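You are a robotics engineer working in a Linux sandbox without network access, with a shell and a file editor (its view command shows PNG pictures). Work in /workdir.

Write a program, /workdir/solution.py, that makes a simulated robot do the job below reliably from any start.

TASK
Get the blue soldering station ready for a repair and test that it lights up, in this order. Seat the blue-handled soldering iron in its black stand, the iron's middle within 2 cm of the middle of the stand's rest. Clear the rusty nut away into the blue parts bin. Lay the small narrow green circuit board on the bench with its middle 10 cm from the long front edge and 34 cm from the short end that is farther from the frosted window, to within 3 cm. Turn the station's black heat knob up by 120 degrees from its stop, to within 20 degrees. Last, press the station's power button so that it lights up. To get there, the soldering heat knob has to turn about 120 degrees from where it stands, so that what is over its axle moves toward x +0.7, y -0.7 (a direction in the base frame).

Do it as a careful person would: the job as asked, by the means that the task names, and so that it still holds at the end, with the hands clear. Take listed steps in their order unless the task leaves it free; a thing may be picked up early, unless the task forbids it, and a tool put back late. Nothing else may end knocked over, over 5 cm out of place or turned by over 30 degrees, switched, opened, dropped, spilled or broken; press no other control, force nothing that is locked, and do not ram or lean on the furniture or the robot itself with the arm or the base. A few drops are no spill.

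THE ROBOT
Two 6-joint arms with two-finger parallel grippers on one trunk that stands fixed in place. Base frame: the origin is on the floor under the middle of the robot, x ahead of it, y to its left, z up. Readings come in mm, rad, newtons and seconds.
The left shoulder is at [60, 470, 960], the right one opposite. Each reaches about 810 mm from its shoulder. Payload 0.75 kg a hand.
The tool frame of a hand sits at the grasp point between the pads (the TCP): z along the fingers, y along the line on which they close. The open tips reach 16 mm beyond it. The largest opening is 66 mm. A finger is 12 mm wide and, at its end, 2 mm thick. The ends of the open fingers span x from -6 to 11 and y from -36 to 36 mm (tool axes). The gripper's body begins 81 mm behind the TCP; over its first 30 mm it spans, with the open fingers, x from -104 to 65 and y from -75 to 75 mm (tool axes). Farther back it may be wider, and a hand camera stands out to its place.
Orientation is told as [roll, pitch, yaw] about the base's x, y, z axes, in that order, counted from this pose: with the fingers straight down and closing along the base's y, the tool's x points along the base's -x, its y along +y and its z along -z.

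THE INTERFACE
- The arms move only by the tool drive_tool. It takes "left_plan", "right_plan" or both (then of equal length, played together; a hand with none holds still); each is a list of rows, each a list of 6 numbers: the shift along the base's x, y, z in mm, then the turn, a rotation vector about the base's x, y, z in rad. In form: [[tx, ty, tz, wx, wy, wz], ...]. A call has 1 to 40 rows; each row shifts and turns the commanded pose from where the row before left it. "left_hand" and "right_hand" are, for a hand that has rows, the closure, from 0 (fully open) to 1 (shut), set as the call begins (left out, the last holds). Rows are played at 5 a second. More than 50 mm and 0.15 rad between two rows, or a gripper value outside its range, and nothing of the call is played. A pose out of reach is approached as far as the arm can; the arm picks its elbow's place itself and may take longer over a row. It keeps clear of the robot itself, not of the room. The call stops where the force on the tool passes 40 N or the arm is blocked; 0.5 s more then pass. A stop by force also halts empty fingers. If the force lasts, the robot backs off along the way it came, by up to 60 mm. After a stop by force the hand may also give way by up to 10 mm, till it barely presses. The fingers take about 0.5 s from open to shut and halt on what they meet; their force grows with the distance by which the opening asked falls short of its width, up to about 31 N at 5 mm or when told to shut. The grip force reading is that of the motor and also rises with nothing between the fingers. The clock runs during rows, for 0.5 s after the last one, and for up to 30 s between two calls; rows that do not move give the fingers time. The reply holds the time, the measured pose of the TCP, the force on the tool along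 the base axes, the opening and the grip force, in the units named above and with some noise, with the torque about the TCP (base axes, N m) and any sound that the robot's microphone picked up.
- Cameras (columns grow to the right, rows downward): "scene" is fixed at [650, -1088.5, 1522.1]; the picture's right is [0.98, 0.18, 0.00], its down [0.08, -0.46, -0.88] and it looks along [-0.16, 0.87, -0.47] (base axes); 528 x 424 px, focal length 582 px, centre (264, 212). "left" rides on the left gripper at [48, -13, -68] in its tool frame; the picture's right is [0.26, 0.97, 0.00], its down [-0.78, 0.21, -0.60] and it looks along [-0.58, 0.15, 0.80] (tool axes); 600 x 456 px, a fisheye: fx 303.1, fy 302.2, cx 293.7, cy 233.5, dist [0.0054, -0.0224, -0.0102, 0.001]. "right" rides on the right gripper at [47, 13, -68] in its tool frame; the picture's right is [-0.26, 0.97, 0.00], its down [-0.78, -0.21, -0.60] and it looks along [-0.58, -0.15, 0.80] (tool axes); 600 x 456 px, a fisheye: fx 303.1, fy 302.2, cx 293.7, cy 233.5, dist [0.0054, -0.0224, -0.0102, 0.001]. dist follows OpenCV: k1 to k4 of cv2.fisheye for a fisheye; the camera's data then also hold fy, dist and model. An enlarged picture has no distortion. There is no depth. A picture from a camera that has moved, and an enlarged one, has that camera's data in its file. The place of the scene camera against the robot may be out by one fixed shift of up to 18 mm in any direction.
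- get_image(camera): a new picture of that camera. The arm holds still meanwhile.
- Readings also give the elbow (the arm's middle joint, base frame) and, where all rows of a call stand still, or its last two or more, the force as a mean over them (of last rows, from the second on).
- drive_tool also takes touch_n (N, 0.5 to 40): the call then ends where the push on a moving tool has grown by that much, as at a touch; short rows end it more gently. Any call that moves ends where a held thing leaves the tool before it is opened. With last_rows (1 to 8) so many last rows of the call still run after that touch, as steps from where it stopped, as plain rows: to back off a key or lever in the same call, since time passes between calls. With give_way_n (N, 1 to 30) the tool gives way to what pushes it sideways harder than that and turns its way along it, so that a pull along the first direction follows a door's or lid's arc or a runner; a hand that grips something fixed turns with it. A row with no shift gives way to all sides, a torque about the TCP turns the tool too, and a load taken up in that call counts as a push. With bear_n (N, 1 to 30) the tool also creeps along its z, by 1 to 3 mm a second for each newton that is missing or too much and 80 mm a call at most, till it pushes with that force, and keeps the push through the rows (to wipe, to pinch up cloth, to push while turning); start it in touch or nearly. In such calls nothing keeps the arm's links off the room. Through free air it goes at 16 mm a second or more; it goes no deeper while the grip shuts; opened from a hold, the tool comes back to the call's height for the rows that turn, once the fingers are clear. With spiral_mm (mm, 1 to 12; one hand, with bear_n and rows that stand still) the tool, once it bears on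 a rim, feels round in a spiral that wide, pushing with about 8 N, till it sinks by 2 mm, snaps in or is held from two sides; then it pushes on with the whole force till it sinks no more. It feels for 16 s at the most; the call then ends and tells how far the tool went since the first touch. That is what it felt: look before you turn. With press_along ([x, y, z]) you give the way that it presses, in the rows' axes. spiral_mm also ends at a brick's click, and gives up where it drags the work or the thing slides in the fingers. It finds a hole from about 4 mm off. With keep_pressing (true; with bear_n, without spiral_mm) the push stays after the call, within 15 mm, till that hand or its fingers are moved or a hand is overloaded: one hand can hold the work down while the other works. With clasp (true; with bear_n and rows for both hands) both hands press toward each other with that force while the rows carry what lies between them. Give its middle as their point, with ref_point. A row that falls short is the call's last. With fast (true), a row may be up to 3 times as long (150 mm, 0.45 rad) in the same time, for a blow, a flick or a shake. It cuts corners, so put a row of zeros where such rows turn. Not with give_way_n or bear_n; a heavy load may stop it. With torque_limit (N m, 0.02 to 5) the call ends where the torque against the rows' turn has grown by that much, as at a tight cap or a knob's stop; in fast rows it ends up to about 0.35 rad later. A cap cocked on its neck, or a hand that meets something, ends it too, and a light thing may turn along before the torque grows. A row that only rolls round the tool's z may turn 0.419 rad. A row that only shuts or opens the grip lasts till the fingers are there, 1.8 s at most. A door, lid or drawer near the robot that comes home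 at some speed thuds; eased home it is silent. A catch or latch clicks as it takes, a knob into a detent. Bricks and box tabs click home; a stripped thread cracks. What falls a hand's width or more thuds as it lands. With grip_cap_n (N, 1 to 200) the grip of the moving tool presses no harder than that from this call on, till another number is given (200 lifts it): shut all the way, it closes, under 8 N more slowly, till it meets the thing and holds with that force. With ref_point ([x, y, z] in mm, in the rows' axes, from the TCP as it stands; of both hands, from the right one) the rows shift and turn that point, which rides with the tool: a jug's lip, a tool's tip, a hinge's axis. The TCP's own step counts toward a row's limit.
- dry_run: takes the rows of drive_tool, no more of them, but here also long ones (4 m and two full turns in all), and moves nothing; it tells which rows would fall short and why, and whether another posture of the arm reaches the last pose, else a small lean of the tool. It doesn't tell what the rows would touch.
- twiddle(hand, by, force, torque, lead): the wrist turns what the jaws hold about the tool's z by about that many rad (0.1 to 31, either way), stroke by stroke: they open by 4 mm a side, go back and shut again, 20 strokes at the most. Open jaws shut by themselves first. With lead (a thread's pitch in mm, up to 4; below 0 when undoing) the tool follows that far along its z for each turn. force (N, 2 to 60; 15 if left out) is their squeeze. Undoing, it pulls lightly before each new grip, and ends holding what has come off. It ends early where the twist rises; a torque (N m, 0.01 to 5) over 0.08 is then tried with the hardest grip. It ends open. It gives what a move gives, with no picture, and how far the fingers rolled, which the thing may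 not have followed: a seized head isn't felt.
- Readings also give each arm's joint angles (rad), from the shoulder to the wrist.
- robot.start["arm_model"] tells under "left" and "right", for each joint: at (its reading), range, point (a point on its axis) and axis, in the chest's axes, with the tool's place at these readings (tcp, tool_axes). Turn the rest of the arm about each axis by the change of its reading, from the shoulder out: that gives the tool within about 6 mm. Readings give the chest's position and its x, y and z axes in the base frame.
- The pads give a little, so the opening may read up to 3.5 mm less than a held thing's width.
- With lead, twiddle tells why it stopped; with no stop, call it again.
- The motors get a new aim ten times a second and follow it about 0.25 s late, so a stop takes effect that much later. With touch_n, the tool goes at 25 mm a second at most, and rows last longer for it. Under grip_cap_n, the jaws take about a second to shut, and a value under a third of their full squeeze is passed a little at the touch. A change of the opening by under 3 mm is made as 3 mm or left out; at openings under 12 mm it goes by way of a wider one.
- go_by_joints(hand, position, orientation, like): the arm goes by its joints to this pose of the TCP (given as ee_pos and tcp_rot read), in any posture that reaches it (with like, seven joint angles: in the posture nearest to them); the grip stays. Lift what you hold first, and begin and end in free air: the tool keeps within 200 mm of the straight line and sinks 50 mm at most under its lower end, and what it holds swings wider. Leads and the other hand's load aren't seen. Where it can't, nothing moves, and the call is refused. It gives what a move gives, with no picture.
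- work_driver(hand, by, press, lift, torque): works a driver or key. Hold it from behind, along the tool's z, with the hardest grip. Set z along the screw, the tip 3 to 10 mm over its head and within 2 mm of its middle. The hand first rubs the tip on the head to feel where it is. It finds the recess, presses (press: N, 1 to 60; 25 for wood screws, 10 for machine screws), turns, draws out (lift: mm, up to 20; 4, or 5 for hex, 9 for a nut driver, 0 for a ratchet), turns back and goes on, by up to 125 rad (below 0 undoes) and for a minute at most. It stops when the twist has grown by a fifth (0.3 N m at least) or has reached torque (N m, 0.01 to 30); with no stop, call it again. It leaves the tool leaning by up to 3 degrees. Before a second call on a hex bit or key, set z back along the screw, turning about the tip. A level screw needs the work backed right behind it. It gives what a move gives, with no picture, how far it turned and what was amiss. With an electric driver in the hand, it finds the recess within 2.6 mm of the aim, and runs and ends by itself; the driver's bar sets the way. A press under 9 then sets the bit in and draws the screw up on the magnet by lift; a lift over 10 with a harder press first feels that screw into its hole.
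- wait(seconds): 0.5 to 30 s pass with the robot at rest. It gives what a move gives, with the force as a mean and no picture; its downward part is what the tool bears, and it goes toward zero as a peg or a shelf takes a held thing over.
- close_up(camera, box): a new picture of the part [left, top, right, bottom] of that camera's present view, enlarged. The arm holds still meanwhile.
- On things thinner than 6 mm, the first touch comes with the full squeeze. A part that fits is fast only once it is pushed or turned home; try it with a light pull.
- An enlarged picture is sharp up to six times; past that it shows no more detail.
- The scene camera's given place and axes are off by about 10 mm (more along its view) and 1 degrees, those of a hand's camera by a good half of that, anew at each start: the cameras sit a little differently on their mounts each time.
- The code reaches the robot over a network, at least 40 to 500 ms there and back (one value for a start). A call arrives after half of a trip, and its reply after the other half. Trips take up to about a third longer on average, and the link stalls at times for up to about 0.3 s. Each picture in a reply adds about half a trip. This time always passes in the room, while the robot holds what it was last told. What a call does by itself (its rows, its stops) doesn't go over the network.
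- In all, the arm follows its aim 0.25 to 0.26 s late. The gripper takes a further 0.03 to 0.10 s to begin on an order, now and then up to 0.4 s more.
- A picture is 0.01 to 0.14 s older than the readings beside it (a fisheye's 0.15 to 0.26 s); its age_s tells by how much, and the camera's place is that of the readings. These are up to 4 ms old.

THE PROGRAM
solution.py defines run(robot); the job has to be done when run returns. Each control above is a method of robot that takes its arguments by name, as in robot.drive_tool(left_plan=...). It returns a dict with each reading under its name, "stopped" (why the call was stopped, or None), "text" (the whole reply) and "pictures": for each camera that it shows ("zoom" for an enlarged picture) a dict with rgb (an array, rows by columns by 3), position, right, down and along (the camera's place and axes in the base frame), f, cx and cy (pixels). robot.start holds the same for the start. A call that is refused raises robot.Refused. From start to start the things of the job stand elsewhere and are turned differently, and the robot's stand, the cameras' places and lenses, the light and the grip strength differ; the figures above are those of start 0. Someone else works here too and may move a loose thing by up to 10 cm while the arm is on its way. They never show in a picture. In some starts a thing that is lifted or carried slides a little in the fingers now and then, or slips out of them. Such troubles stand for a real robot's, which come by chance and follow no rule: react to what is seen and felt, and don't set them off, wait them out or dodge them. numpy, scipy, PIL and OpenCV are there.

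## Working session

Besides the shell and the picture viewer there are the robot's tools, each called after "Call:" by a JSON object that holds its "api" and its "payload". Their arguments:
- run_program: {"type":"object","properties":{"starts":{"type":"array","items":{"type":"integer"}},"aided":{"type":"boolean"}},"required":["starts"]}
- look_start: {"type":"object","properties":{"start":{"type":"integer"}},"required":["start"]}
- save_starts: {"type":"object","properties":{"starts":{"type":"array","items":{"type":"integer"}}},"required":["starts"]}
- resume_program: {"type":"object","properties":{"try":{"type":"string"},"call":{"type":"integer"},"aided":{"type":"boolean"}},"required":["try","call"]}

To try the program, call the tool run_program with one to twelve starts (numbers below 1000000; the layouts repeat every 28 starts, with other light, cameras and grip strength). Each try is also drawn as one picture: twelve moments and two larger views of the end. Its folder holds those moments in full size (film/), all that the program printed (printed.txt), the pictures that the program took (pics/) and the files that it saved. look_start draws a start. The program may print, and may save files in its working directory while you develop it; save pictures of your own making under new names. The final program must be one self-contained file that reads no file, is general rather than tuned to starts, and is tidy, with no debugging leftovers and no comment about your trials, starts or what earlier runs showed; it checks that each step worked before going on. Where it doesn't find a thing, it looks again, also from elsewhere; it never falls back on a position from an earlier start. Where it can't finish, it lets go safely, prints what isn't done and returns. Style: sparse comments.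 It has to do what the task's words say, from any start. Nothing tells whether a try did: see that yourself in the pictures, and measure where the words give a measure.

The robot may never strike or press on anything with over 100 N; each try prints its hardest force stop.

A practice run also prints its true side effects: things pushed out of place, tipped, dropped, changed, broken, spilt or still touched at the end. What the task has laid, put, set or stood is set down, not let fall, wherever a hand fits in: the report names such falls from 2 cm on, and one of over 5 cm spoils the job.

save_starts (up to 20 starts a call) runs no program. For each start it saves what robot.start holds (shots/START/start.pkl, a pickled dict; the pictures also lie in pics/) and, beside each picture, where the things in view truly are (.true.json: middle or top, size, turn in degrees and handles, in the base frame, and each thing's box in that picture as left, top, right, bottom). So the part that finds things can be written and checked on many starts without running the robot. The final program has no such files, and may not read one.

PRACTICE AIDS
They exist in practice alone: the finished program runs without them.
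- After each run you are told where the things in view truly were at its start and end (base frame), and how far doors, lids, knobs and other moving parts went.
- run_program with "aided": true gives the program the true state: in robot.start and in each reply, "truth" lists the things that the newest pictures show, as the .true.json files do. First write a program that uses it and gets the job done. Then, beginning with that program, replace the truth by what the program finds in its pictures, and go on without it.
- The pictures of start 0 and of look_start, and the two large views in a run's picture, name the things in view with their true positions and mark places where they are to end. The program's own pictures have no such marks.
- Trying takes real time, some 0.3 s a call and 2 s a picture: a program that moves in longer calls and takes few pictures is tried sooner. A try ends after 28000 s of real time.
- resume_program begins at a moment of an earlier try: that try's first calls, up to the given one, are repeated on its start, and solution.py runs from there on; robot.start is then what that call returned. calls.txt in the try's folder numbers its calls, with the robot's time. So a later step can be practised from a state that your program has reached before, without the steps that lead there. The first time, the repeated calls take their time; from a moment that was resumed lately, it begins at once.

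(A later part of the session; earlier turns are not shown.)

```bash
cd /workdir; ls; ls dev; wc -l src/*.py; cat src/f_job.py
```

```text
dev
pics
runs
shots
solution.py
src
start0
a.png
b.png
b1.png
b2.png
base.py
bin1.py
build.sh
collect.py
cov.py
data.py
dir1.py
dir2.py
dir3.pkl
dir3.py
dir4.py
ed.py
ex1.py
ex2.py
ex3.py
ex4.py
exp_press.py
exp_seat.py
lag2.pkl
lag2.py
lag3.py
lag4.py
lagfit.py
lagtrace.py
lead1.py
lead2.py
lead3.py
lead4.py
lead5.py
lead_old_draft.py
loc0.py
m_right0.png
m_right12.png
m_right24.png
m_scene0.png
m_scene12.png
m_scene24.png
mont.py
mounts.pkl
off.pkl
ov.py
p006.pkl
p1.py
p2.py
p3.py
p4.py
p5.py
p6.py
p7.py
p8.py
pan.pkl
pan.py
pan2.py
pan3.py
pan4.py
pics.py
plan.py
prep.py
replay.py
rs.py
seat5.py
seatsum.py
seq.py
sets
sets.py
src_018
src_020
src_021
src_023
survey_eval.py
sv.py
swept.py
t.sh
t1.py
t10.py
t11.py
t12.py
t13.py
t14.py
t15.py
t16.py
t17.py
t18.py
t19.py
t2.py
t3.py
t4.py
t5.py
t6.py
t7.py
t8.py
t9.py
tr.sh
truth.py
wrap.py
  101 src/a_kin.py
  222 src/b_view.py
  341 src/c_things.py
  152 src/d_arm.py
  345 src/e_cell.py
  607 src/f_job.py
 1768 total


# ---------------------------------------------------------------- the job

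# Seated, the handle lies in the rear V and the shaft in the front one: the iron's middle from the rest's, and its dip.
SEAT, DIP = np.array([3.0, 0, 5]), np.radians(6)
WIDTHS = {IRON: (13, 25), STAND: (0.3, 9), NUT: (8, 29), BOARD: (8, 23)}
BOARD_PLACE = (340, 100)
# Within this distance of the seated iron's tail, the lead is likely to come down on a thing.
EXPOSED = {NUT: 50, BOARD: 150}
KNOB, BUTTON = np.array([-16.4, -26, 0]), np.array([-4.8, 34, 0])
# The pointer's angle from straight up, clockwise, when the knob is at its stop.
STOP, HEAT = np.radians(-120), np.radians(120)


def lean(R):
    return (np.degrees(np.arccos(min(1, -R[2, 2]))) / 15) ** 2


def grip_ways(point, R, gaps, reach, floor):
    """Ways to straddle a point: with the tips past it by a depth in reach, and by floor or more over the bench."""
    for extra, gap in gaps:
        drop = max(-(R[2] @ [x, y, 0]) for x in (-5, 5) for y in (-gap / 2 - 1, gap / 2 + 1))
        depth = min(reach[1], (point[2] - TOP - floor - drop) / -R[2, 2])
        if depth >= reach[0]:
            yield Way(extra + lean(R) + (reach[1] - depth) / 2, point - R @ [4.5, 0, 16 - depth], R, gap, -45 * R[:, 2])


class Job(Workplace):
    def __init__(self, robot):
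        super().__init__(robot)
        self.nose, self.seated = None, False

    def poised(self, arm, way):
        """Whether the arm is near the start of the way, and can reach its end."""
        shift, angle = span(arm.pose, way.at(1))
        return shift < 14 and angle < 0.2 and all(arm.solve(*way.at(share)) is not None for share in (0, 0.5, 1))

    def pick(self, arm, shape, plan, dearest=np.inf):
        """Take a thing, looking at it afresh from just above, unless there is no way cheap enough."""
        if shape not in self.things:
            self.hunt(arm, shape)
        for _ in range(8):
            planned = self.things[shape]
            way = plan(planned)
            if way is None or way.cost > dearest:
                return False
            if abs(arm.gap - way.gap) > 3:
                arm.set_gap(way.gap)
            self.approach(arm, way)
            if not self.find(shape, [self.look(arm)]):
                self.hunt(arm, shape)
                if np.linalg.norm(self.things[shape].p - planned.p) > 10:
                    continue
                self.approach(arm, way)
                self.look(arm)
            thing = self.things[shape]
            way.follow(planned, thing)
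            if thing.shape is not planned.shape or not self.poised(arm, way):
                continue
            self.straight(arm, way.at(0.4), within=2.5)
            self.straight(arm, way.at(0), step=5, within=4, tries=2)
            arm.set_gap(0)
            p, R = arm.pose
            if WIDTHS[shape][0] < arm.gap < WIDTHS[shape][1]:
                arm.load = Thing(thing.shape, (thing.p - p) @ R + [0, (p - way.p) @ R[:, 1], 0], R.T @ thing.R)
                return True
            self.withdraw(arm, way.gap)
            self.hunt(arm, shape)
        raise Trouble(f"the {NAMES[shape]} could not be gripped")

    def let_go(self, arm, gap):
        if arm.load is not None:
            self.things[arm.load.shape.kind], arm.load = arm.load.held_by(*arm.pose), None
        arm.set_gap(gap)

    def draw_back(self, arm):
        p, R = arm.pose
        self.straight(arm, (p - 45 * R[:, 2], R))

    def withdraw(self, arm, gap):
        self.let_go(arm, gap)
        self.draw_back(arm)

    def overhang(self, thing):
        """The drawback of coming near the bench's edges."""
        inside = ((thing.world([thing.shape.middle, *thing.shape.corners]) - self.corner) @ self.axes)[:, :2]
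        return 20 * max(0, 12 + thing.shape.footprint[2] - inside[0].min()) + max(0, -inside.min()) / 8

    def slide(self, arm, drawback, lengths, yaws=(0,)):
        """Slide the gripped thing over the bench to the place with the least drawback, and let go of it."""
        (p, R), ways = arm.pose, []
        start = arm.load.held_by(p, R)
        for angle, length, yaw in itertools.product(degrees(0, 340, 20), lengths, yaws):
            moved = Thing(start.shape, start.p + rz(angle) @ [length, 0, 0], rz(yaw) @ start.R)
            end = moved.p + rz(yaw) @ (p - start.p)
            cost = drawback(moved) + self.overhang(moved) + length / 10 + 10 * abs(yaw)
            ways.append(Way(cost, end, rz(yaw) @ R, 30, 0.7 * (p - end), (0, 0, -0.7 * yaw)))
        if way := self.best_way(arm, ways):
            self.straight(arm, way.at(0), step=6, within=4, tries=2)
        self.withdraw(arm, arm.gap + 18)

    def lower(self, arm, way):
        """Go down the way till the load rests."""
        self.straight(arm, way.at(0.45), within=2.5)
        self.straight(arm, way.at(-0.035), step=4, within=3, tries=2)

    def set_down(self, arm, drawback=lambda thing: 0):
        """Put the load, if it is still there, on the free spot nearby that has the least drawback."""
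        if self.lost(arm):
            return self.let_go(arm, OPEN)
        (p, R), shape, ways = arm.pose, arm.load.shape, []
        start = arm.load.held_by(p, R)
        for along, deep, yaw in itertools.product(range(35, 420, 25), range(35, 260, 25), (0, -0.5, 0.5)):
            moved = Thing(shape, self.spot(along, deep, shape.height), rz(yaw) @ start.R)
            cost = drawback(moved) + self.overhang(moved) + np.linalg.norm(moved.p - start.p) / 25 + 4 * abs(yaw)
            ways.append(Way(cost, moved.p + rz(yaw) @ (p - start.p), rz(yaw) @ R, 36, 30 * UP))
        way = self.best_way(arm, ways) or Way(0, p + (TOP + shape.height - start.p[2]) * UP, R, 36, 30 * UP)
        self.approach(arm, way)
        if not self.lost(arm):
            self.locate(arm, arm.view(arm.snap()))
            self.lower(arm, way)
        self.withdraw(arm, way.gap)

    def stays(self, shape, view):
        """Whether a thing shows just where it is known to be."""
        thing = fit(self.things[shape], [view])
        return thing.quality > 0.85 and thing.seen > 0.1 and np.linalg.norm(thing.p - self.things[shape].p) < 13

    def carry(self, arm, target, plan):
        """Bring the load over its place, or else be rid of it. Where the hand hides the target, it looks from beside it."""
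        with contextlib.suppress(Trouble):
            for _ in range(8):
                load, way = arm.load, plan(arm.load)
                if way is None:
                    break
                self.approach(arm, way)
                if self.lost(arm):
                    break
                view = self.look(arm)
                way.allow_for(load, arm.load)
                if target is STAND or target and not self.stays(target, view):
                    planned = self.things[target]
                    self.hunt(arm, target)
                    target = target if np.linalg.norm(self.things[target].p - planned.p) > 30 else None
                elif self.poised(arm, way):
                    return way
        self.set_down(arm)
        return None

    def lying(self, stand):
        """The stand's axes, turned to the way that the iron is to point."""
        return stand.R @ rz(np.pi * (stand.R[:, 0] @ self.nose < 0))

    def cramp(self, stand):
        """By how much a seated iron and the start of its lead lack room beside the bin and before the station."""
        X = stand.p + np.outer(np.linspace(-105, 115, 23), self.lying(stand)[:, 0])
        room = [distance_to(self.things[STATION], X, [((-20, -65, -26), (150, 65, 69))])]
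        room += [distance_to(self.things[BIN], X, [BIN.bounds])] if BIN in self.things else []
        return max(0, 45 - np.min(room))

    def strayed(self, stand):
        return max(np.linalg.norm(stand.world(X) - self.home.world(X)) for X in (0 * UP, STAND.middle))

    def stand_way(self, stand):
        ways = []
        for plate, flip, pitch, roll in itertools.product((-29, 26), (-1, 1), degrees(-40, 40, 8), degrees(-30, 30, 6)):
            R = stand.R @ ry(roll) @ rz(flip * np.pi / 2) @ ry(pitch) @ DOWN
            for way in grip_ways(stand.world([plate, 0, -5]), R, ((0, 26),), (6, 10), 11):
                way.cost += 12 * abs(roll) + (plate < 0)
                ways.append(way)
< truncated lines 326-478 >
...             self.straight(arm, (way.at(-0.035)[0] + shift * unit(way.R @ arm.load.R[:, 0] * [1, 1, 0]), way.R), step=2)
                self.withdraw(arm, way.gap)
            offset = self.iron_offset()
            if offset < (17 if self.things[IRON].p[2] - self.things[STAND].p[2] < 11 or tipped > 1 else 15) + 0.4 * tipped:
                self.seated = True
                return
            tipped += offset < 40
        raise Trouble("the iron does not stay in its stand")

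    def free_lead(self):
        """Hold the iron high, so that its lead comes off whatever it has caught on."""
        with contextlib.suppress(Trouble):
            self.travel(self.right, self.vantage(self.right, self.spot(220, 110), bearing(-self.right.pose[1][:, 0]), 220))

    def uncover_board(self):
        """This may stir the lead and with it the iron, so it comes before the nut goes into the bin."""
        for _ in range(3):
            if self.near_lead(self.things[BOARD]) < 0:
                self.move_aside(BOARD)

    def nut_way(self, arm, nut):
        ways, flats = [], np.arange(nut.shape.sides) * 2 * np.pi / nut.shape.sides
        for flat, skew, pitch, roll in itertools.product(flats, degrees(-15, 15, 15), degrees(-40, 40, 8), degrees(-16, 16, 8)):
            R = nut.R @ rz(flat + skew) @ rx(roll) @ ry(pitch) @ DOWN
            for way in grip_ways(nut.p, R, ((0, 46), (1, 39), (2.5, 33)), (2, 8), -2):
                way.cost += abs(skew) * 6 + abs(roll) * 8
                ways.append(way)
        return self.best_way(arm, ways, skip=(NUT,))

    def bin_way(self, load):
        """The hand just fits into the bin with its rail along it, if it leans outward and swings in on the way down."""
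        arm, bin_, ways = self.left, self.things[BIN], []
        across = bin_.R[:, 1] * np.sign(bin_.R[:, 1] @ (bin_.p - SHOULDER[arm.side]))
        along = np.cross(UP, across)
        lowest = np.concatenate([load.world(load.shape.corners), box((0, 9.5), (-17, 17), (16, 16))])
        for tilt, roll, (drop, dear) in itertools.product(degrees(0, 42, 6), degrees(-10, 10, 10), ((0, 0), (11, 4), (20, 45))):
            R = rz(bearing(across)) @ rx(roll) @ hand_rot(0, tilt)
            high = TOP + 4 + drop - (lowest @ R[2]).min()
            for out, aside, (swing, drift) in itertools.product(np.arange(-4, 51, 9), (-20, 0, 20), ((0, 0), (0.12, 0), (0.24, 0), (0.24, 15))):
                p = bin_.p + out * across + aside * along - R @ load.p
                cost = lean(R) / 2 + abs(aside) / 40 + swing + dear
                ways.append(Way(cost, np.array([*p[:2], high]), R, 32, (150 - drop) * UP + drift * across, -swing * along))
        return self.best_way(arm, ways, floor=BIN)

    def shows_nut(self, view):
        """Whether a small dark lump that is not blue lies on the bin's floor."""
        X = self.things[BIN].world(np.dstack(np.meshgrid(np.arange(-112, 113), np.arange(-72, 73), [-53])))
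        seen, blueness = view.sample(view.seen, X), view.sample(view.blue - view.red, X)
        if seen.sum() < 1500 or np.median(blueness[seen]) < 0.5:
            return False
        lumps = morph(seen & (blueness < 0.55 * np.median(blueness[seen])), cv2.MORPH_OPEN, 9)
        _, label, sizes, _ = cv2.connectedComponentsWithStats(lumps.astype(np.uint8))
        return any(area > 120 and max(width, height) < 60 and np.median(view.sample(view.light, X[label == k])) < -0.7
                   for k, (_, _, width, height, area) in enumerate(sizes))

    def drop_nut(self, arm):
        """Release the held nut on the bin's floor; whether it is then seen there."""
        way, binned = self.carry(arm, BIN, self.bin_way), False
        if way:
            for share in (0.75, 0.45, 0.15):
                self.straight(arm, way.at(share), step=10, within=3)
            self.straight(arm, way.at(0), step=5, within=3, tries=2)
            self.let_go(arm, way.gap)
            for share in (0.15, 0.45, 0.75, 1):
                self.straight(arm, way.at(share), step=10, within=4)
                binned = binned or self.shows_nut(arm.view(arm.snap()))
        for swing in (60, -60):
            if not binned:
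                arm.set_gap(OPEN)
                self.travel(arm, self.vantage(arm, self.things[BIN].p + 30 * self.axes[:, 0], self.heading(swing), 210))
                binned = self.shows_nut(self.look(arm))
        return binned

    def bin_nut(self):
        for attempt in range(8):
            arm, plan = self.nut_taker(22 + 5 * attempt)
            if not self.pick(arm, NUT, plan):
                continue
            if arm is self.right or attempt < 4 and self.snared(arm):
                self.stow(arm)
                continue
            self.draw_back(arm)
            seen = self.drop_nut(arm)
            if not seen:
                self.review()
            if seen or distance_to(self.things[BIN], self.things[NUT].p, [BIN.bounds]) < 0:
                self.loose.remove(NUT)
                del self.things[NUT]
                return
        raise Trouble("the nut does not get into the bin")

    def board_way(self, board):
        arm, ways = self.right, []
        for flip, pitch in itertools.product((0, np.pi), degrees(-42, 42, 7)):
            rel = rz(flip) @ ry(pitch) @ DOWN
            lays = [arm.solve(self.spot(*BOARD_PLACE, 10), rz(yaw) @ rel) for yaw in degrees(0, 330, 30)]
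            lay = min([strain(q) for q in lays if q is not None], default=60)
            for along, roll in itertools.product((0, -12, 12, -24, 24), degrees(-12, 12, 6)):
                for way in grip_ways(board.world([along, 0, 2.5]), board.R @ rx(roll) @ rel, ((0, 44), (1, 37), (2.5, 31)), (3, 8), -2):
                    way.cost += lay + abs(along) / 10 + abs(roll) * 20
                    ways.append(way)
        return self.best_way(arm, ways, skip=(BOARD,))

    def lay_way(self, load):
        arm, ways = self.right, []
        for yaw, du, dv in itertools.product(degrees(0, 345, 15), (0, -12, 12), (0, -12, 12)):
            R = rz(yaw) @ load.R.T
            p = self.spot(BOARD_PLACE[0] + du, BOARD_PLACE[1] + dv, BOARD.height)
            cost = np.hypot(du, dv) / 2 + np.linalg.norm(rotvec(R @ arm.pose[1].T)) + max(0, 20 - self.near_lead(Thing(BOARD, p, rz(yaw))))
            ways.append(Way(cost, p - R @ load.p, R, 34, 30 * UP))
        return self.best_way(arm, ways)

    def lay_board(self):
        arm = self.right
        for attempt in range(7):
            if not self.pick(arm, BOARD, self.board_way):
                break
            if attempt < 3 and self.snared(arm):
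                self.stow(arm)
                continue
            self.draw_back(arm)
            if way := self.carry(arm, None, self.lay_way):
                self.lower(arm, way)
                self.withdraw(arm, way.gap)
            self.review()
            self.make_sure(BOARD)
            if np.linalg.norm((self.things[BOARD].p - self.spot(*BOARD_PLACE))[:2]) < 21:
                return
        raise Trouble("the circuit board does not get to its place")

    def panel_pose(self, point, rise, side, roll=0.0):
        """The hand with the middle of its tips at a point of the station, coming from above by rise."""
        station = self.things[STATION]
        R = station.R @ rx(roll) @ rz(side) @ hand_rot(0, np.pi / 2 - rise)
        return station.world(point) - R @ [4.5, 0, 16], R

    def knob_pose(self, rise, roll):
        return self.panel_pose([-3.5 - 5 * np.sin(rise), KNOB[1], 0] + rx(roll) @ [0, 0, -1.5], rise, 0, roll)

    def stroke_way(self, wanted):
        """The rise and the first and last roll of the longest free stroke, up to the wanted turn."""
        arm, best, rolls = self.right, None, degrees(-60, 60, 2.5)
        for rise in degrees(21, 60, 3):
            poses = [self.knob_pose(rise, roll) for roll in rolls]
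            path = [arm.solve(*pose) for pose in poses]
            cost = np.full(len(rolls), np.inf)
            for k, q in enumerate(path):
                if q is not None and arm.solve(poses[k][0] - 45 * poses[k][1][:, 2], poses[k][1]) is not None:
                    cost[k] = strain(q) + self.crowding(arm, [q], 34, skip=(STATION,))
            for a, b in itertools.combinations(range(len(rolls)), 2):
                swept = min(rolls[b] - rolls[a], abs(wanted))
                total = cost[a:b + 1].max() + 3 * abs(wanted) / swept
                if total < (best[0] if best else 60):
                    best = total, rise, *(rolls[a], rolls[a] + swept)[::int(np.sign(wanted))]
        if best is None:
            raise Trouble("the knob cannot be reached")
        way = Way(best[0], *self.knob_pose(*best[1:3]), 34, None)
        way.back, way.stroke = -45 * way.R[:, 2], best[1:]
        return way

    def face_panel(self, arm, way):
        """Go to the start of the way and measure the panel from there. Returns the view, or None if the panel does not fit it."""
        self.approach(arm, way)
        view, station = self.look(arm), self.things[STATION]
        moves = [[*axis, 0, 0, 0] for axis in station.R.T] + [[0, 0, 0, 0, 0, 0.01]]
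        panel = fit(Thing(PANEL, station.p, station.R), [view], moves, 4.0)
        if panel.quality > 0.5 and abs(panel.p[2] - TOP - PANEL.height) < 6:
            self.things[STATION] = Thing(STATION, panel.p, panel.R)
            return view
        self.find(STATION, self.look_round(arm, station.world([-70, 0, 0]), (-20, 10)))
        return None

    def pointer(self, view):
        """The angle of the knob's white line from straight up, clockwise; None if it does not show."""
        angles, radii = degrees(-180, 179, 1), np.arange(3, 9, 0.75)
        rays = np.stack([0 * angles, -np.sin(angles), np.cos(angles)], -1)
        px = view.pixel(self.things[STATION].world(KNOB + radii[:, None, None] * rays)).astype(np.float32)
        line = cv2.remap(view.light, px, None, cv2.INTER_LINEAR).mean(0)
        line = np.convolve(np.tile(line - np.median(line), 3), np.ones(21) / 21, "same")[len(angles):-len(angles)]
        return angles[line.argmax()] if line.max() > 0.4 else None

    def glimpse_way(self, rise, side):
        p, R = self.panel_pose(KNOB, rise, side)
        return self.best_way(self.right, [Way(back / 20, p - back * R[:, 2], R, 34, -5 * R[:, 2]) for back in (30, 50, 70)])

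    def read_knob(self, arm, way):
        """The pointer's angle, seen from the start of the way or, where the lead hangs before it, from elsewhere."""
        others = itertools.starmap(self.glimpse_way, ((0.5, 0), (1.1, 0), (0.7, 0.35), (0.7, -0.35)))
        for way in itertools.chain([way], (other for other in others if other and other.cost < 25)):
            view = self.face_panel(arm, way)
            if view and (angle := self.pointer(view)) is not None:
                return angle
        return None

    def turn_knob(self):
        arm, wanted = self.right, HEAT
        arm.set_gap(34)
        for _ in range(14):
            angle = self.read_knob(arm, self.stroke_way(wanted))
            wanted = wanted if angle is None else STOP + HEAT - angle
            if abs(wanted) < np.radians(8):
                return
            way = self.stroke_way(wanted)
            if not self.poised(arm, way):
                if not self.face_panel(arm, way):
                    continue
                way = self.stroke_way(wanted)
            rise, first, last = way.stroke
            self.straight(arm, way.at(0.5), within=2.5)
            self.straight(arm, way.at(0), step=5, within=2.5, tries=2)
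            arm.set_gap(0)
            if 14 < arm.gap < 25:
                rolls = np.linspace(first, last, 2 + int(abs(last - first) / 0.05))[1:]
                arm.follow([nearest(arm.side, *self.knob_pose(rise, roll)) for roll in rolls])
                wanted -= 0.8 * (last - first)
            self.withdraw(arm, 34)
        raise Trouble("the heat knob does not get to its mark")

    def press_way(self):
        arm, ways = self.right, []
        for rise, side, roll in itertools.product(degrees(24, 48, 3), degrees(-20, 20, 10), degrees(-30, 30, 15)):
            p, R = self.panel_pose(BUTTON + [-5 * np.sin(rise), 0, 0] + rx(roll) @ [0, 0, -4], rise, side, roll)
            pushed = arm.solve(p + 10 * self.things[STATION].R[:, 0], R)
            if pushed is not None:
                ways.append(Way(4 * rise + 6 * abs(side) + abs(roll) + 2 * strain(pushed), p, R, 0, -45 * R[:, 2]))
        way = self.best_way(arm, ways, skip=(STATION,))
        if way is None:
            raise Trouble("the power button cannot be reached")
        return way

    def lit(self, view):
        """Whether red digits glow in the display."""
        X = self.things[STATION].world(box([0], *(np.linspace(low + 3, high - 3, 40) for low, high in DISPLAY)))
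        glowing = view.sample((view.red > 0.1) & (view.light > -1) & view.seen, X)
        return glowing.sum() > 0.1 * view.sample(view.seen, X).sum() + 10

    def switch_on(self):
        arm = self.right
        for _ in range(8):
            arm.set_gap(50)
            view = self.face_panel(arm, self.press_way())
            if view is None:
                continue
            if self.lit(view):
                return
            way, inward = self.press_way(), self.things[STATION].R[:, 0]
            arm.set_gap(0)
            self.straight(arm, (way.p - 10 * inward, way.R), within=2)
            clicks = arm.clicks
            # The station slides easily, so the push creeps on only till the button clicks.
            for push in np.arange(-5, 6, 1.5):
                self.straight(arm, (way.p + push * inward, way.R), step=2, within=3.5 if push < -2 else np.inf, tries=2)
                if arm.clicks > clicks:
                    break
            self.straight(arm, (way.p - 15 * inward, way.R))
        raise Trouble("the station does not light up")

    def clear_off(self):
        """Set down whatever the hand still holds, and take the hand away."""
        if self.working.load is not None:
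            with contextlib.suppress(Trouble):
                self.set_down(self.working)
        if self.corner is not None:
            self.park(self.working)


def run(robot):
    job = Job(robot)
    steps = [("iron in its stand", [job.survey, job.wake_left, job.make_room, job.seat_iron, job.uncover_board]),
             ("nut in the bin", [job.bin_nut, job.review]),
             ("circuit board in its place", [job.lay_board]),
             ("heat knob turned up", [job.turn_knob, job.review]),
             ("station switched on", [job.switch_on, job.review])]
    try:
        while steps:
            for action in steps[0][1]:
                action()
            steps.pop(0)
    except (Trouble, robot.Refused) as trouble:
        print(f"Stopped: {trouble}. Not done: {', '.join(name for name, _ in steps)}.")
    try:
        job.clear_off()
    except (Trouble, robot.Refused) as trouble:
        print(f"The hand is not clear: {trouble}.")
```

```bash
cd /workdir; sed -n 150,345p src/f_job.py
```

```text
    def lying(self, stand):
        """The stand's axes, turned to the way that the iron is to point."""
        return stand.R @ rz(np.pi * (stand.R[:, 0] @ self.nose < 0))

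    def cramp(self, stand):
        """By how much a seated iron and the start of its lead lack room beside the bin and before the station."""
        X = stand.p + np.outer(np.linspace(-105, 115, 23), self.lying(stand)[:, 0])
        room = [distance_to(self.things[STATION], X, [((-20, -65, -26), (150, 65, 69))])]
        room += [distance_to(self.things[BIN], X, [BIN.bounds])] if BIN in self.things else []
        return max(0, 45 - np.min(room))

    def strayed(self, stand):
        return max(np.linalg.norm(stand.world(X) - self.home.world(X)) for X in (0 * UP, STAND.middle))

    def stand_way(self, stand):
        ways = []
        for plate, flip, pitch, roll in itertools.product((-29, 26), (-1, 1), degrees(-40, 40, 8), degrees(-30, 30, 6)):
            R = stand.R @ ry(roll) @ rz(flip * np.pi / 2) @ ry(pitch) @ DOWN
            for way in grip_ways(stand.world([plate, 0, -5]), R, ((0, 26),), (6, 10), 11):
                way.cost += 12 * abs(roll) + (plate < 0)
                ways.append(way)
        return self.best_way(self.right, ways, skip=(STAND,))

    def seat_way(self, load, misses=degrees(-24, 24, 8)):
        """How to lower an iron that lies so in the hand onto the rest; if it comes in askew, it swings between the pads."""
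        arm, stand, ways = self.right, self.things[STAND], []
        for flip, roll, miss in itertools.product((0, np.pi), degrees(-60, 60, 10), misses):
            lying = self.lying(stand) @ rz(flip)
            R = lying @ ry(DIP + miss) @ rx(roll) @ load.R.T
            if -R[2, 2] > 0.7:
                ways.append(Way(10 * flip + lean(R) + 200 * miss**2, stand.p + lying @ SEAT - R @ load.p, R, 36, 45 * UP))
        held, arm.load = arm.load, load
        way = self.best_way(arm, ways, rests_on=(STAND,))
        arm.load = held
        return way

    def iron_way(self, iron):
        ways, seats = [], [np.inf]
        for flip, pitch, along in itertools.product((0, np.pi), degrees(-36, 36, 12), (-10, -3, -17)):
            rel = ry(pitch) @ rz(flip) @ DOWN
            seat = self.seat_way(Thing(IRON, [4.5, 0, 7] - along * rel[0], rel.T), [0])
            for roll in degrees(-40, 40, 5) if seat else ():
                for way in grip_ways(iron.world([along, 0, 0]), iron.R @ rx(roll) @ rel, ((0, 50), (1, 42), (2.5, 35)), (4, 10), -1):
                    way.cost += seat.cost + abs(along + 10) / 10
                    ways.append(way)
            seats += [seat.cost] if seat else []
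        for way in ways:
            way.cost -= min(seats)
        return self.best_way(self.right, ways, skip=(IRON,))

    def drag_way(self, iron):
        """Any grip of the handle, even a shallow one with a finger on the bench."""
        ways = []
        for flip, pitch, roll, along in itertools.product((0, np.pi), degrees(-36, 36, 12), degrees(-48, 48, 4), (-10, -35, -60, -80)):
            R = iron.R @ rx(roll) @ ry(pitch) @ rz(flip) @ DOWN
            for way in grip_ways(iron.world([along, 0, 0]), R, ((0, 36), (2, 30)), (4, 10), -5):
                way.cost += 10 * abs(roll) + abs(along + 35) / 15
                ways.append(way)
        return self.best_way(self.right, ways, skip=(IRON,))

    def awkward(self, arm, thing):
        """The drawback of a place that is far from the arm's shoulder, near other things or near the board's place."""
        room = [distance_to(other, thing.p) for shape, other in self.things.items() if shape is not thing.shape.kind]
        room.append(np.linalg.norm(thing.p - self.spot(*BOARD_PLACE)) - 40)
        return max(0, np.hypot(*(thing.p - SHOULDER[arm.side])[:2]) - 610) / 2.5 + max(0, 60 - min(room)) / 2

    def from_tail(self, thing, reach=150):
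        """How far a thing lies from under the seated iron's tail and the start of its lead."""
        stand = self.things[STAND]
        X = stand.p + np.outer(np.linspace(-reach, -40, 12), self.lying(stand)[:, 0])
        return distance_to(thing, X * [1, 1, 0] + thing.p[2] * UP).min()

    def snared(self, arm):
        """Whether lifting the gripped thing would take the lead along."""
        thing = arm.load.held_by(*arm.pose)
        caught = arm.gap > 24 and self.near_lead(thing) < 10 if thing.shape.kind is NUT else self.near_lead(thing) < -1.5
        return caught or self.snare(*arm.pose, arm.gap + 10) > 0.5

    def stow(self, arm):
        """Put the gripped nut or board where its taker gets at it freely; from under the lead it is drawn out along the bench."""
        taker = self.left if arm.load.shape.kind is NUT else self.right

        def drawback(thing):
            cost = self.awkward(taker, thing) + max(0, 30 - self.near_lead(thing)) + max(0, 60 - self.from_tail(thing))
            if not self.seated:
                cost += max(0, EXPOSED[thing.shape.kind] + 20 - self.from_tail(thing)) / 4
            if not self.seated and taker is self.right:
                # The slack of the lead will go toward the bench's near end.
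                cost += max(0, 260 - (thing.p - self.corner) @ self.axes[:, 0]) / 8
            return cost

        def strain_on_lead(thing):
            end, port = p + thing.p - start.p, self.things[STATION].p
            return self.shove(p, end) + caught * max(0, np.linalg.norm(end - port) - np.linalg.norm(p - port))

        if self.snared(arm):
            (p, R), start = arm.pose, arm.load.held_by(*arm.pose)
            caught = self.snare(p, R, arm.gap + 10)
            self.slide(arm, lambda thing: (drawback(thing) + strain_on_lead(thing)) / 2, (30, 45) if caught > 0.5 else (30, 45, 65))
        else:
            self.draw_back(arm)
            self.set_down(arm, drawback)
        self.review()

    def nut_taker(self, favour):
        """The arm that gets at the nut best, with that much favour for the left one, and its plan."""
        left, right = (getattr(self.nut_way(arm, self.things[NUT]), "cost", np.inf) for arm in (self.left, self.right))
        arm = self.left if left - favour < right else self.right
        return arm, functools.partial(self.nut_way, arm)

    def move_aside(self, shape, dearest=np.inf):
        arm, plan = self.nut_taker(0) if shape is NUT else (self.right, self.board_way)
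        if self.pick(arm, shape, plan, dearest):
            self.stow(arm)

    def look_round(self, arm, point, swings):
        self.views = []
        for swing in swings:
            facing = self.heading((90 if arm is self.right else 0) + swing)
            self.travel(arm, self.vantage(arm, point + rz(facing) @ [0, -2 * swing, 0], facing))
            self.look(arm)
        return self.views

    def iron_offset(self):
        """How far the iron's middle is from that of the rest."""
        self.scan()
        self.make_sure(STAND, IRON)
        return np.linalg.norm(self.things[IRON].p - self.things[STAND].p)

    def review(self):
        """Look over the bench, and seat the iron again if it has come out of its stand."""
        if self.iron_offset() > 19.3 and self.seated and self.iron_offset() > 19.3:
            self.seat_iron()

    def make_room(self):
        arm = self.right
        self.scan(keep=True)
        self.make_sure(*self.loose)
        # Pointing away from the station and the way it lies, the iron bends its lead least.
        self.nose = self.axes @ [1, -0.8, 0]
        self.nose = self.lying(self.things[STAND])[:, 0]
        self.home = self.things[STAND]
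        if np.linalg.norm(self.home.p - 120 * self.nose - self.things[STATION].world([-10, 0, 0])) < 65:
            # Its lead would hang over the controls.
            self.nose = -self.nose
        if self.cramp(self.home) > 27 and self.pick(arm, STAND, self.stand_way):
            self.slide(arm, lambda stand: self.cramp(stand) + 10 * max(0, self.strayed(stand) - 34), (16, 25, 33), degrees(-18, 18, 6))
            self.review()
        for shape in (BOARD, NUT):
            thing = self.things[shape]
            if self.from_tail(thing, 115) < 12:
                self.move_aside(shape)
            elif self.from_tail(thing) < EXPOSED[shape] and (shape is NUT or self.near_lead(thing) > 5):
                self.move_aside(shape, 22)

    def seat_iron(self):
        arm, tipped = self.right, 0
        for attempt in range(9):
            may_drag = attempt < 2 and np.linalg.norm(self.things[IRON].p - self.things[STAND].p) > 100
            if not self.pick(arm, IRON, self.iron_way, 40 if may_drag else np.inf):
                if not self.pick(arm, IRON, self.drag_way):
                    break
                self.slide(arm, lambda iron: self.awkward(arm, iron), (40, 70, 100))
                self.iron_offset()
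                continue
            snared, self.lead = self.snare(*arm.pose, arm.gap + 10) > 0.5, None
            if tipped == 1 and not snared:
                self.free_lead()
            if way := self.carry(arm, STAND, self.seat_way):
                self.lower(arm, way)
                # With its flange against the front V, the iron's weight is well ahead of the rear one.
                # If the lead keeps tipping it, the iron's middle rises least when it lies farther back.
                shift = -7 if tipped in (2, 4, 6) else 11 if self.strayed(self.things[STAND]) < 38 else 6
                self.straight(arm, (way.at(-0.035)[0] + shift * unit(way.R @ arm.load.R[:, 0] * [1, 1, 0]), way.R), step=2)
                self.withdraw(arm, way.gap)
            offset = self.iron_offset()
            if offset < (17 if self.things[IRON].p[2] - self.things[STAND].p[2] < 11 or tipped > 1 else 15) + 0.4 * tipped:
                self.seated = True
                return
            tipped += offset < 40
        raise Trouble("the iron does not stay in its stand")

    def free_lead(self):
        """Hold the iron high, so that its lead comes off whatever it has caught on."""
        with contextlib.suppress(Trouble):
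            self.travel(self.right, self.vantage(self.right, self.spot(220, 110), bearing(-self.right.pose[1][:, 0]), 220))

    def uncover_board(self):
        """This may stir the lead and with it the iron, so it comes before the nut goes into the bin."""
        for _ in range(3):
            if self.near_lead(self.things[BOARD]) < 0:
                self.move_aside(BOARD)

    def nut_way(self, arm, nut):
        ways, flats = [], np.arange(nut.shape.sides) * 2 * np.pi / nut.shape.sides
```

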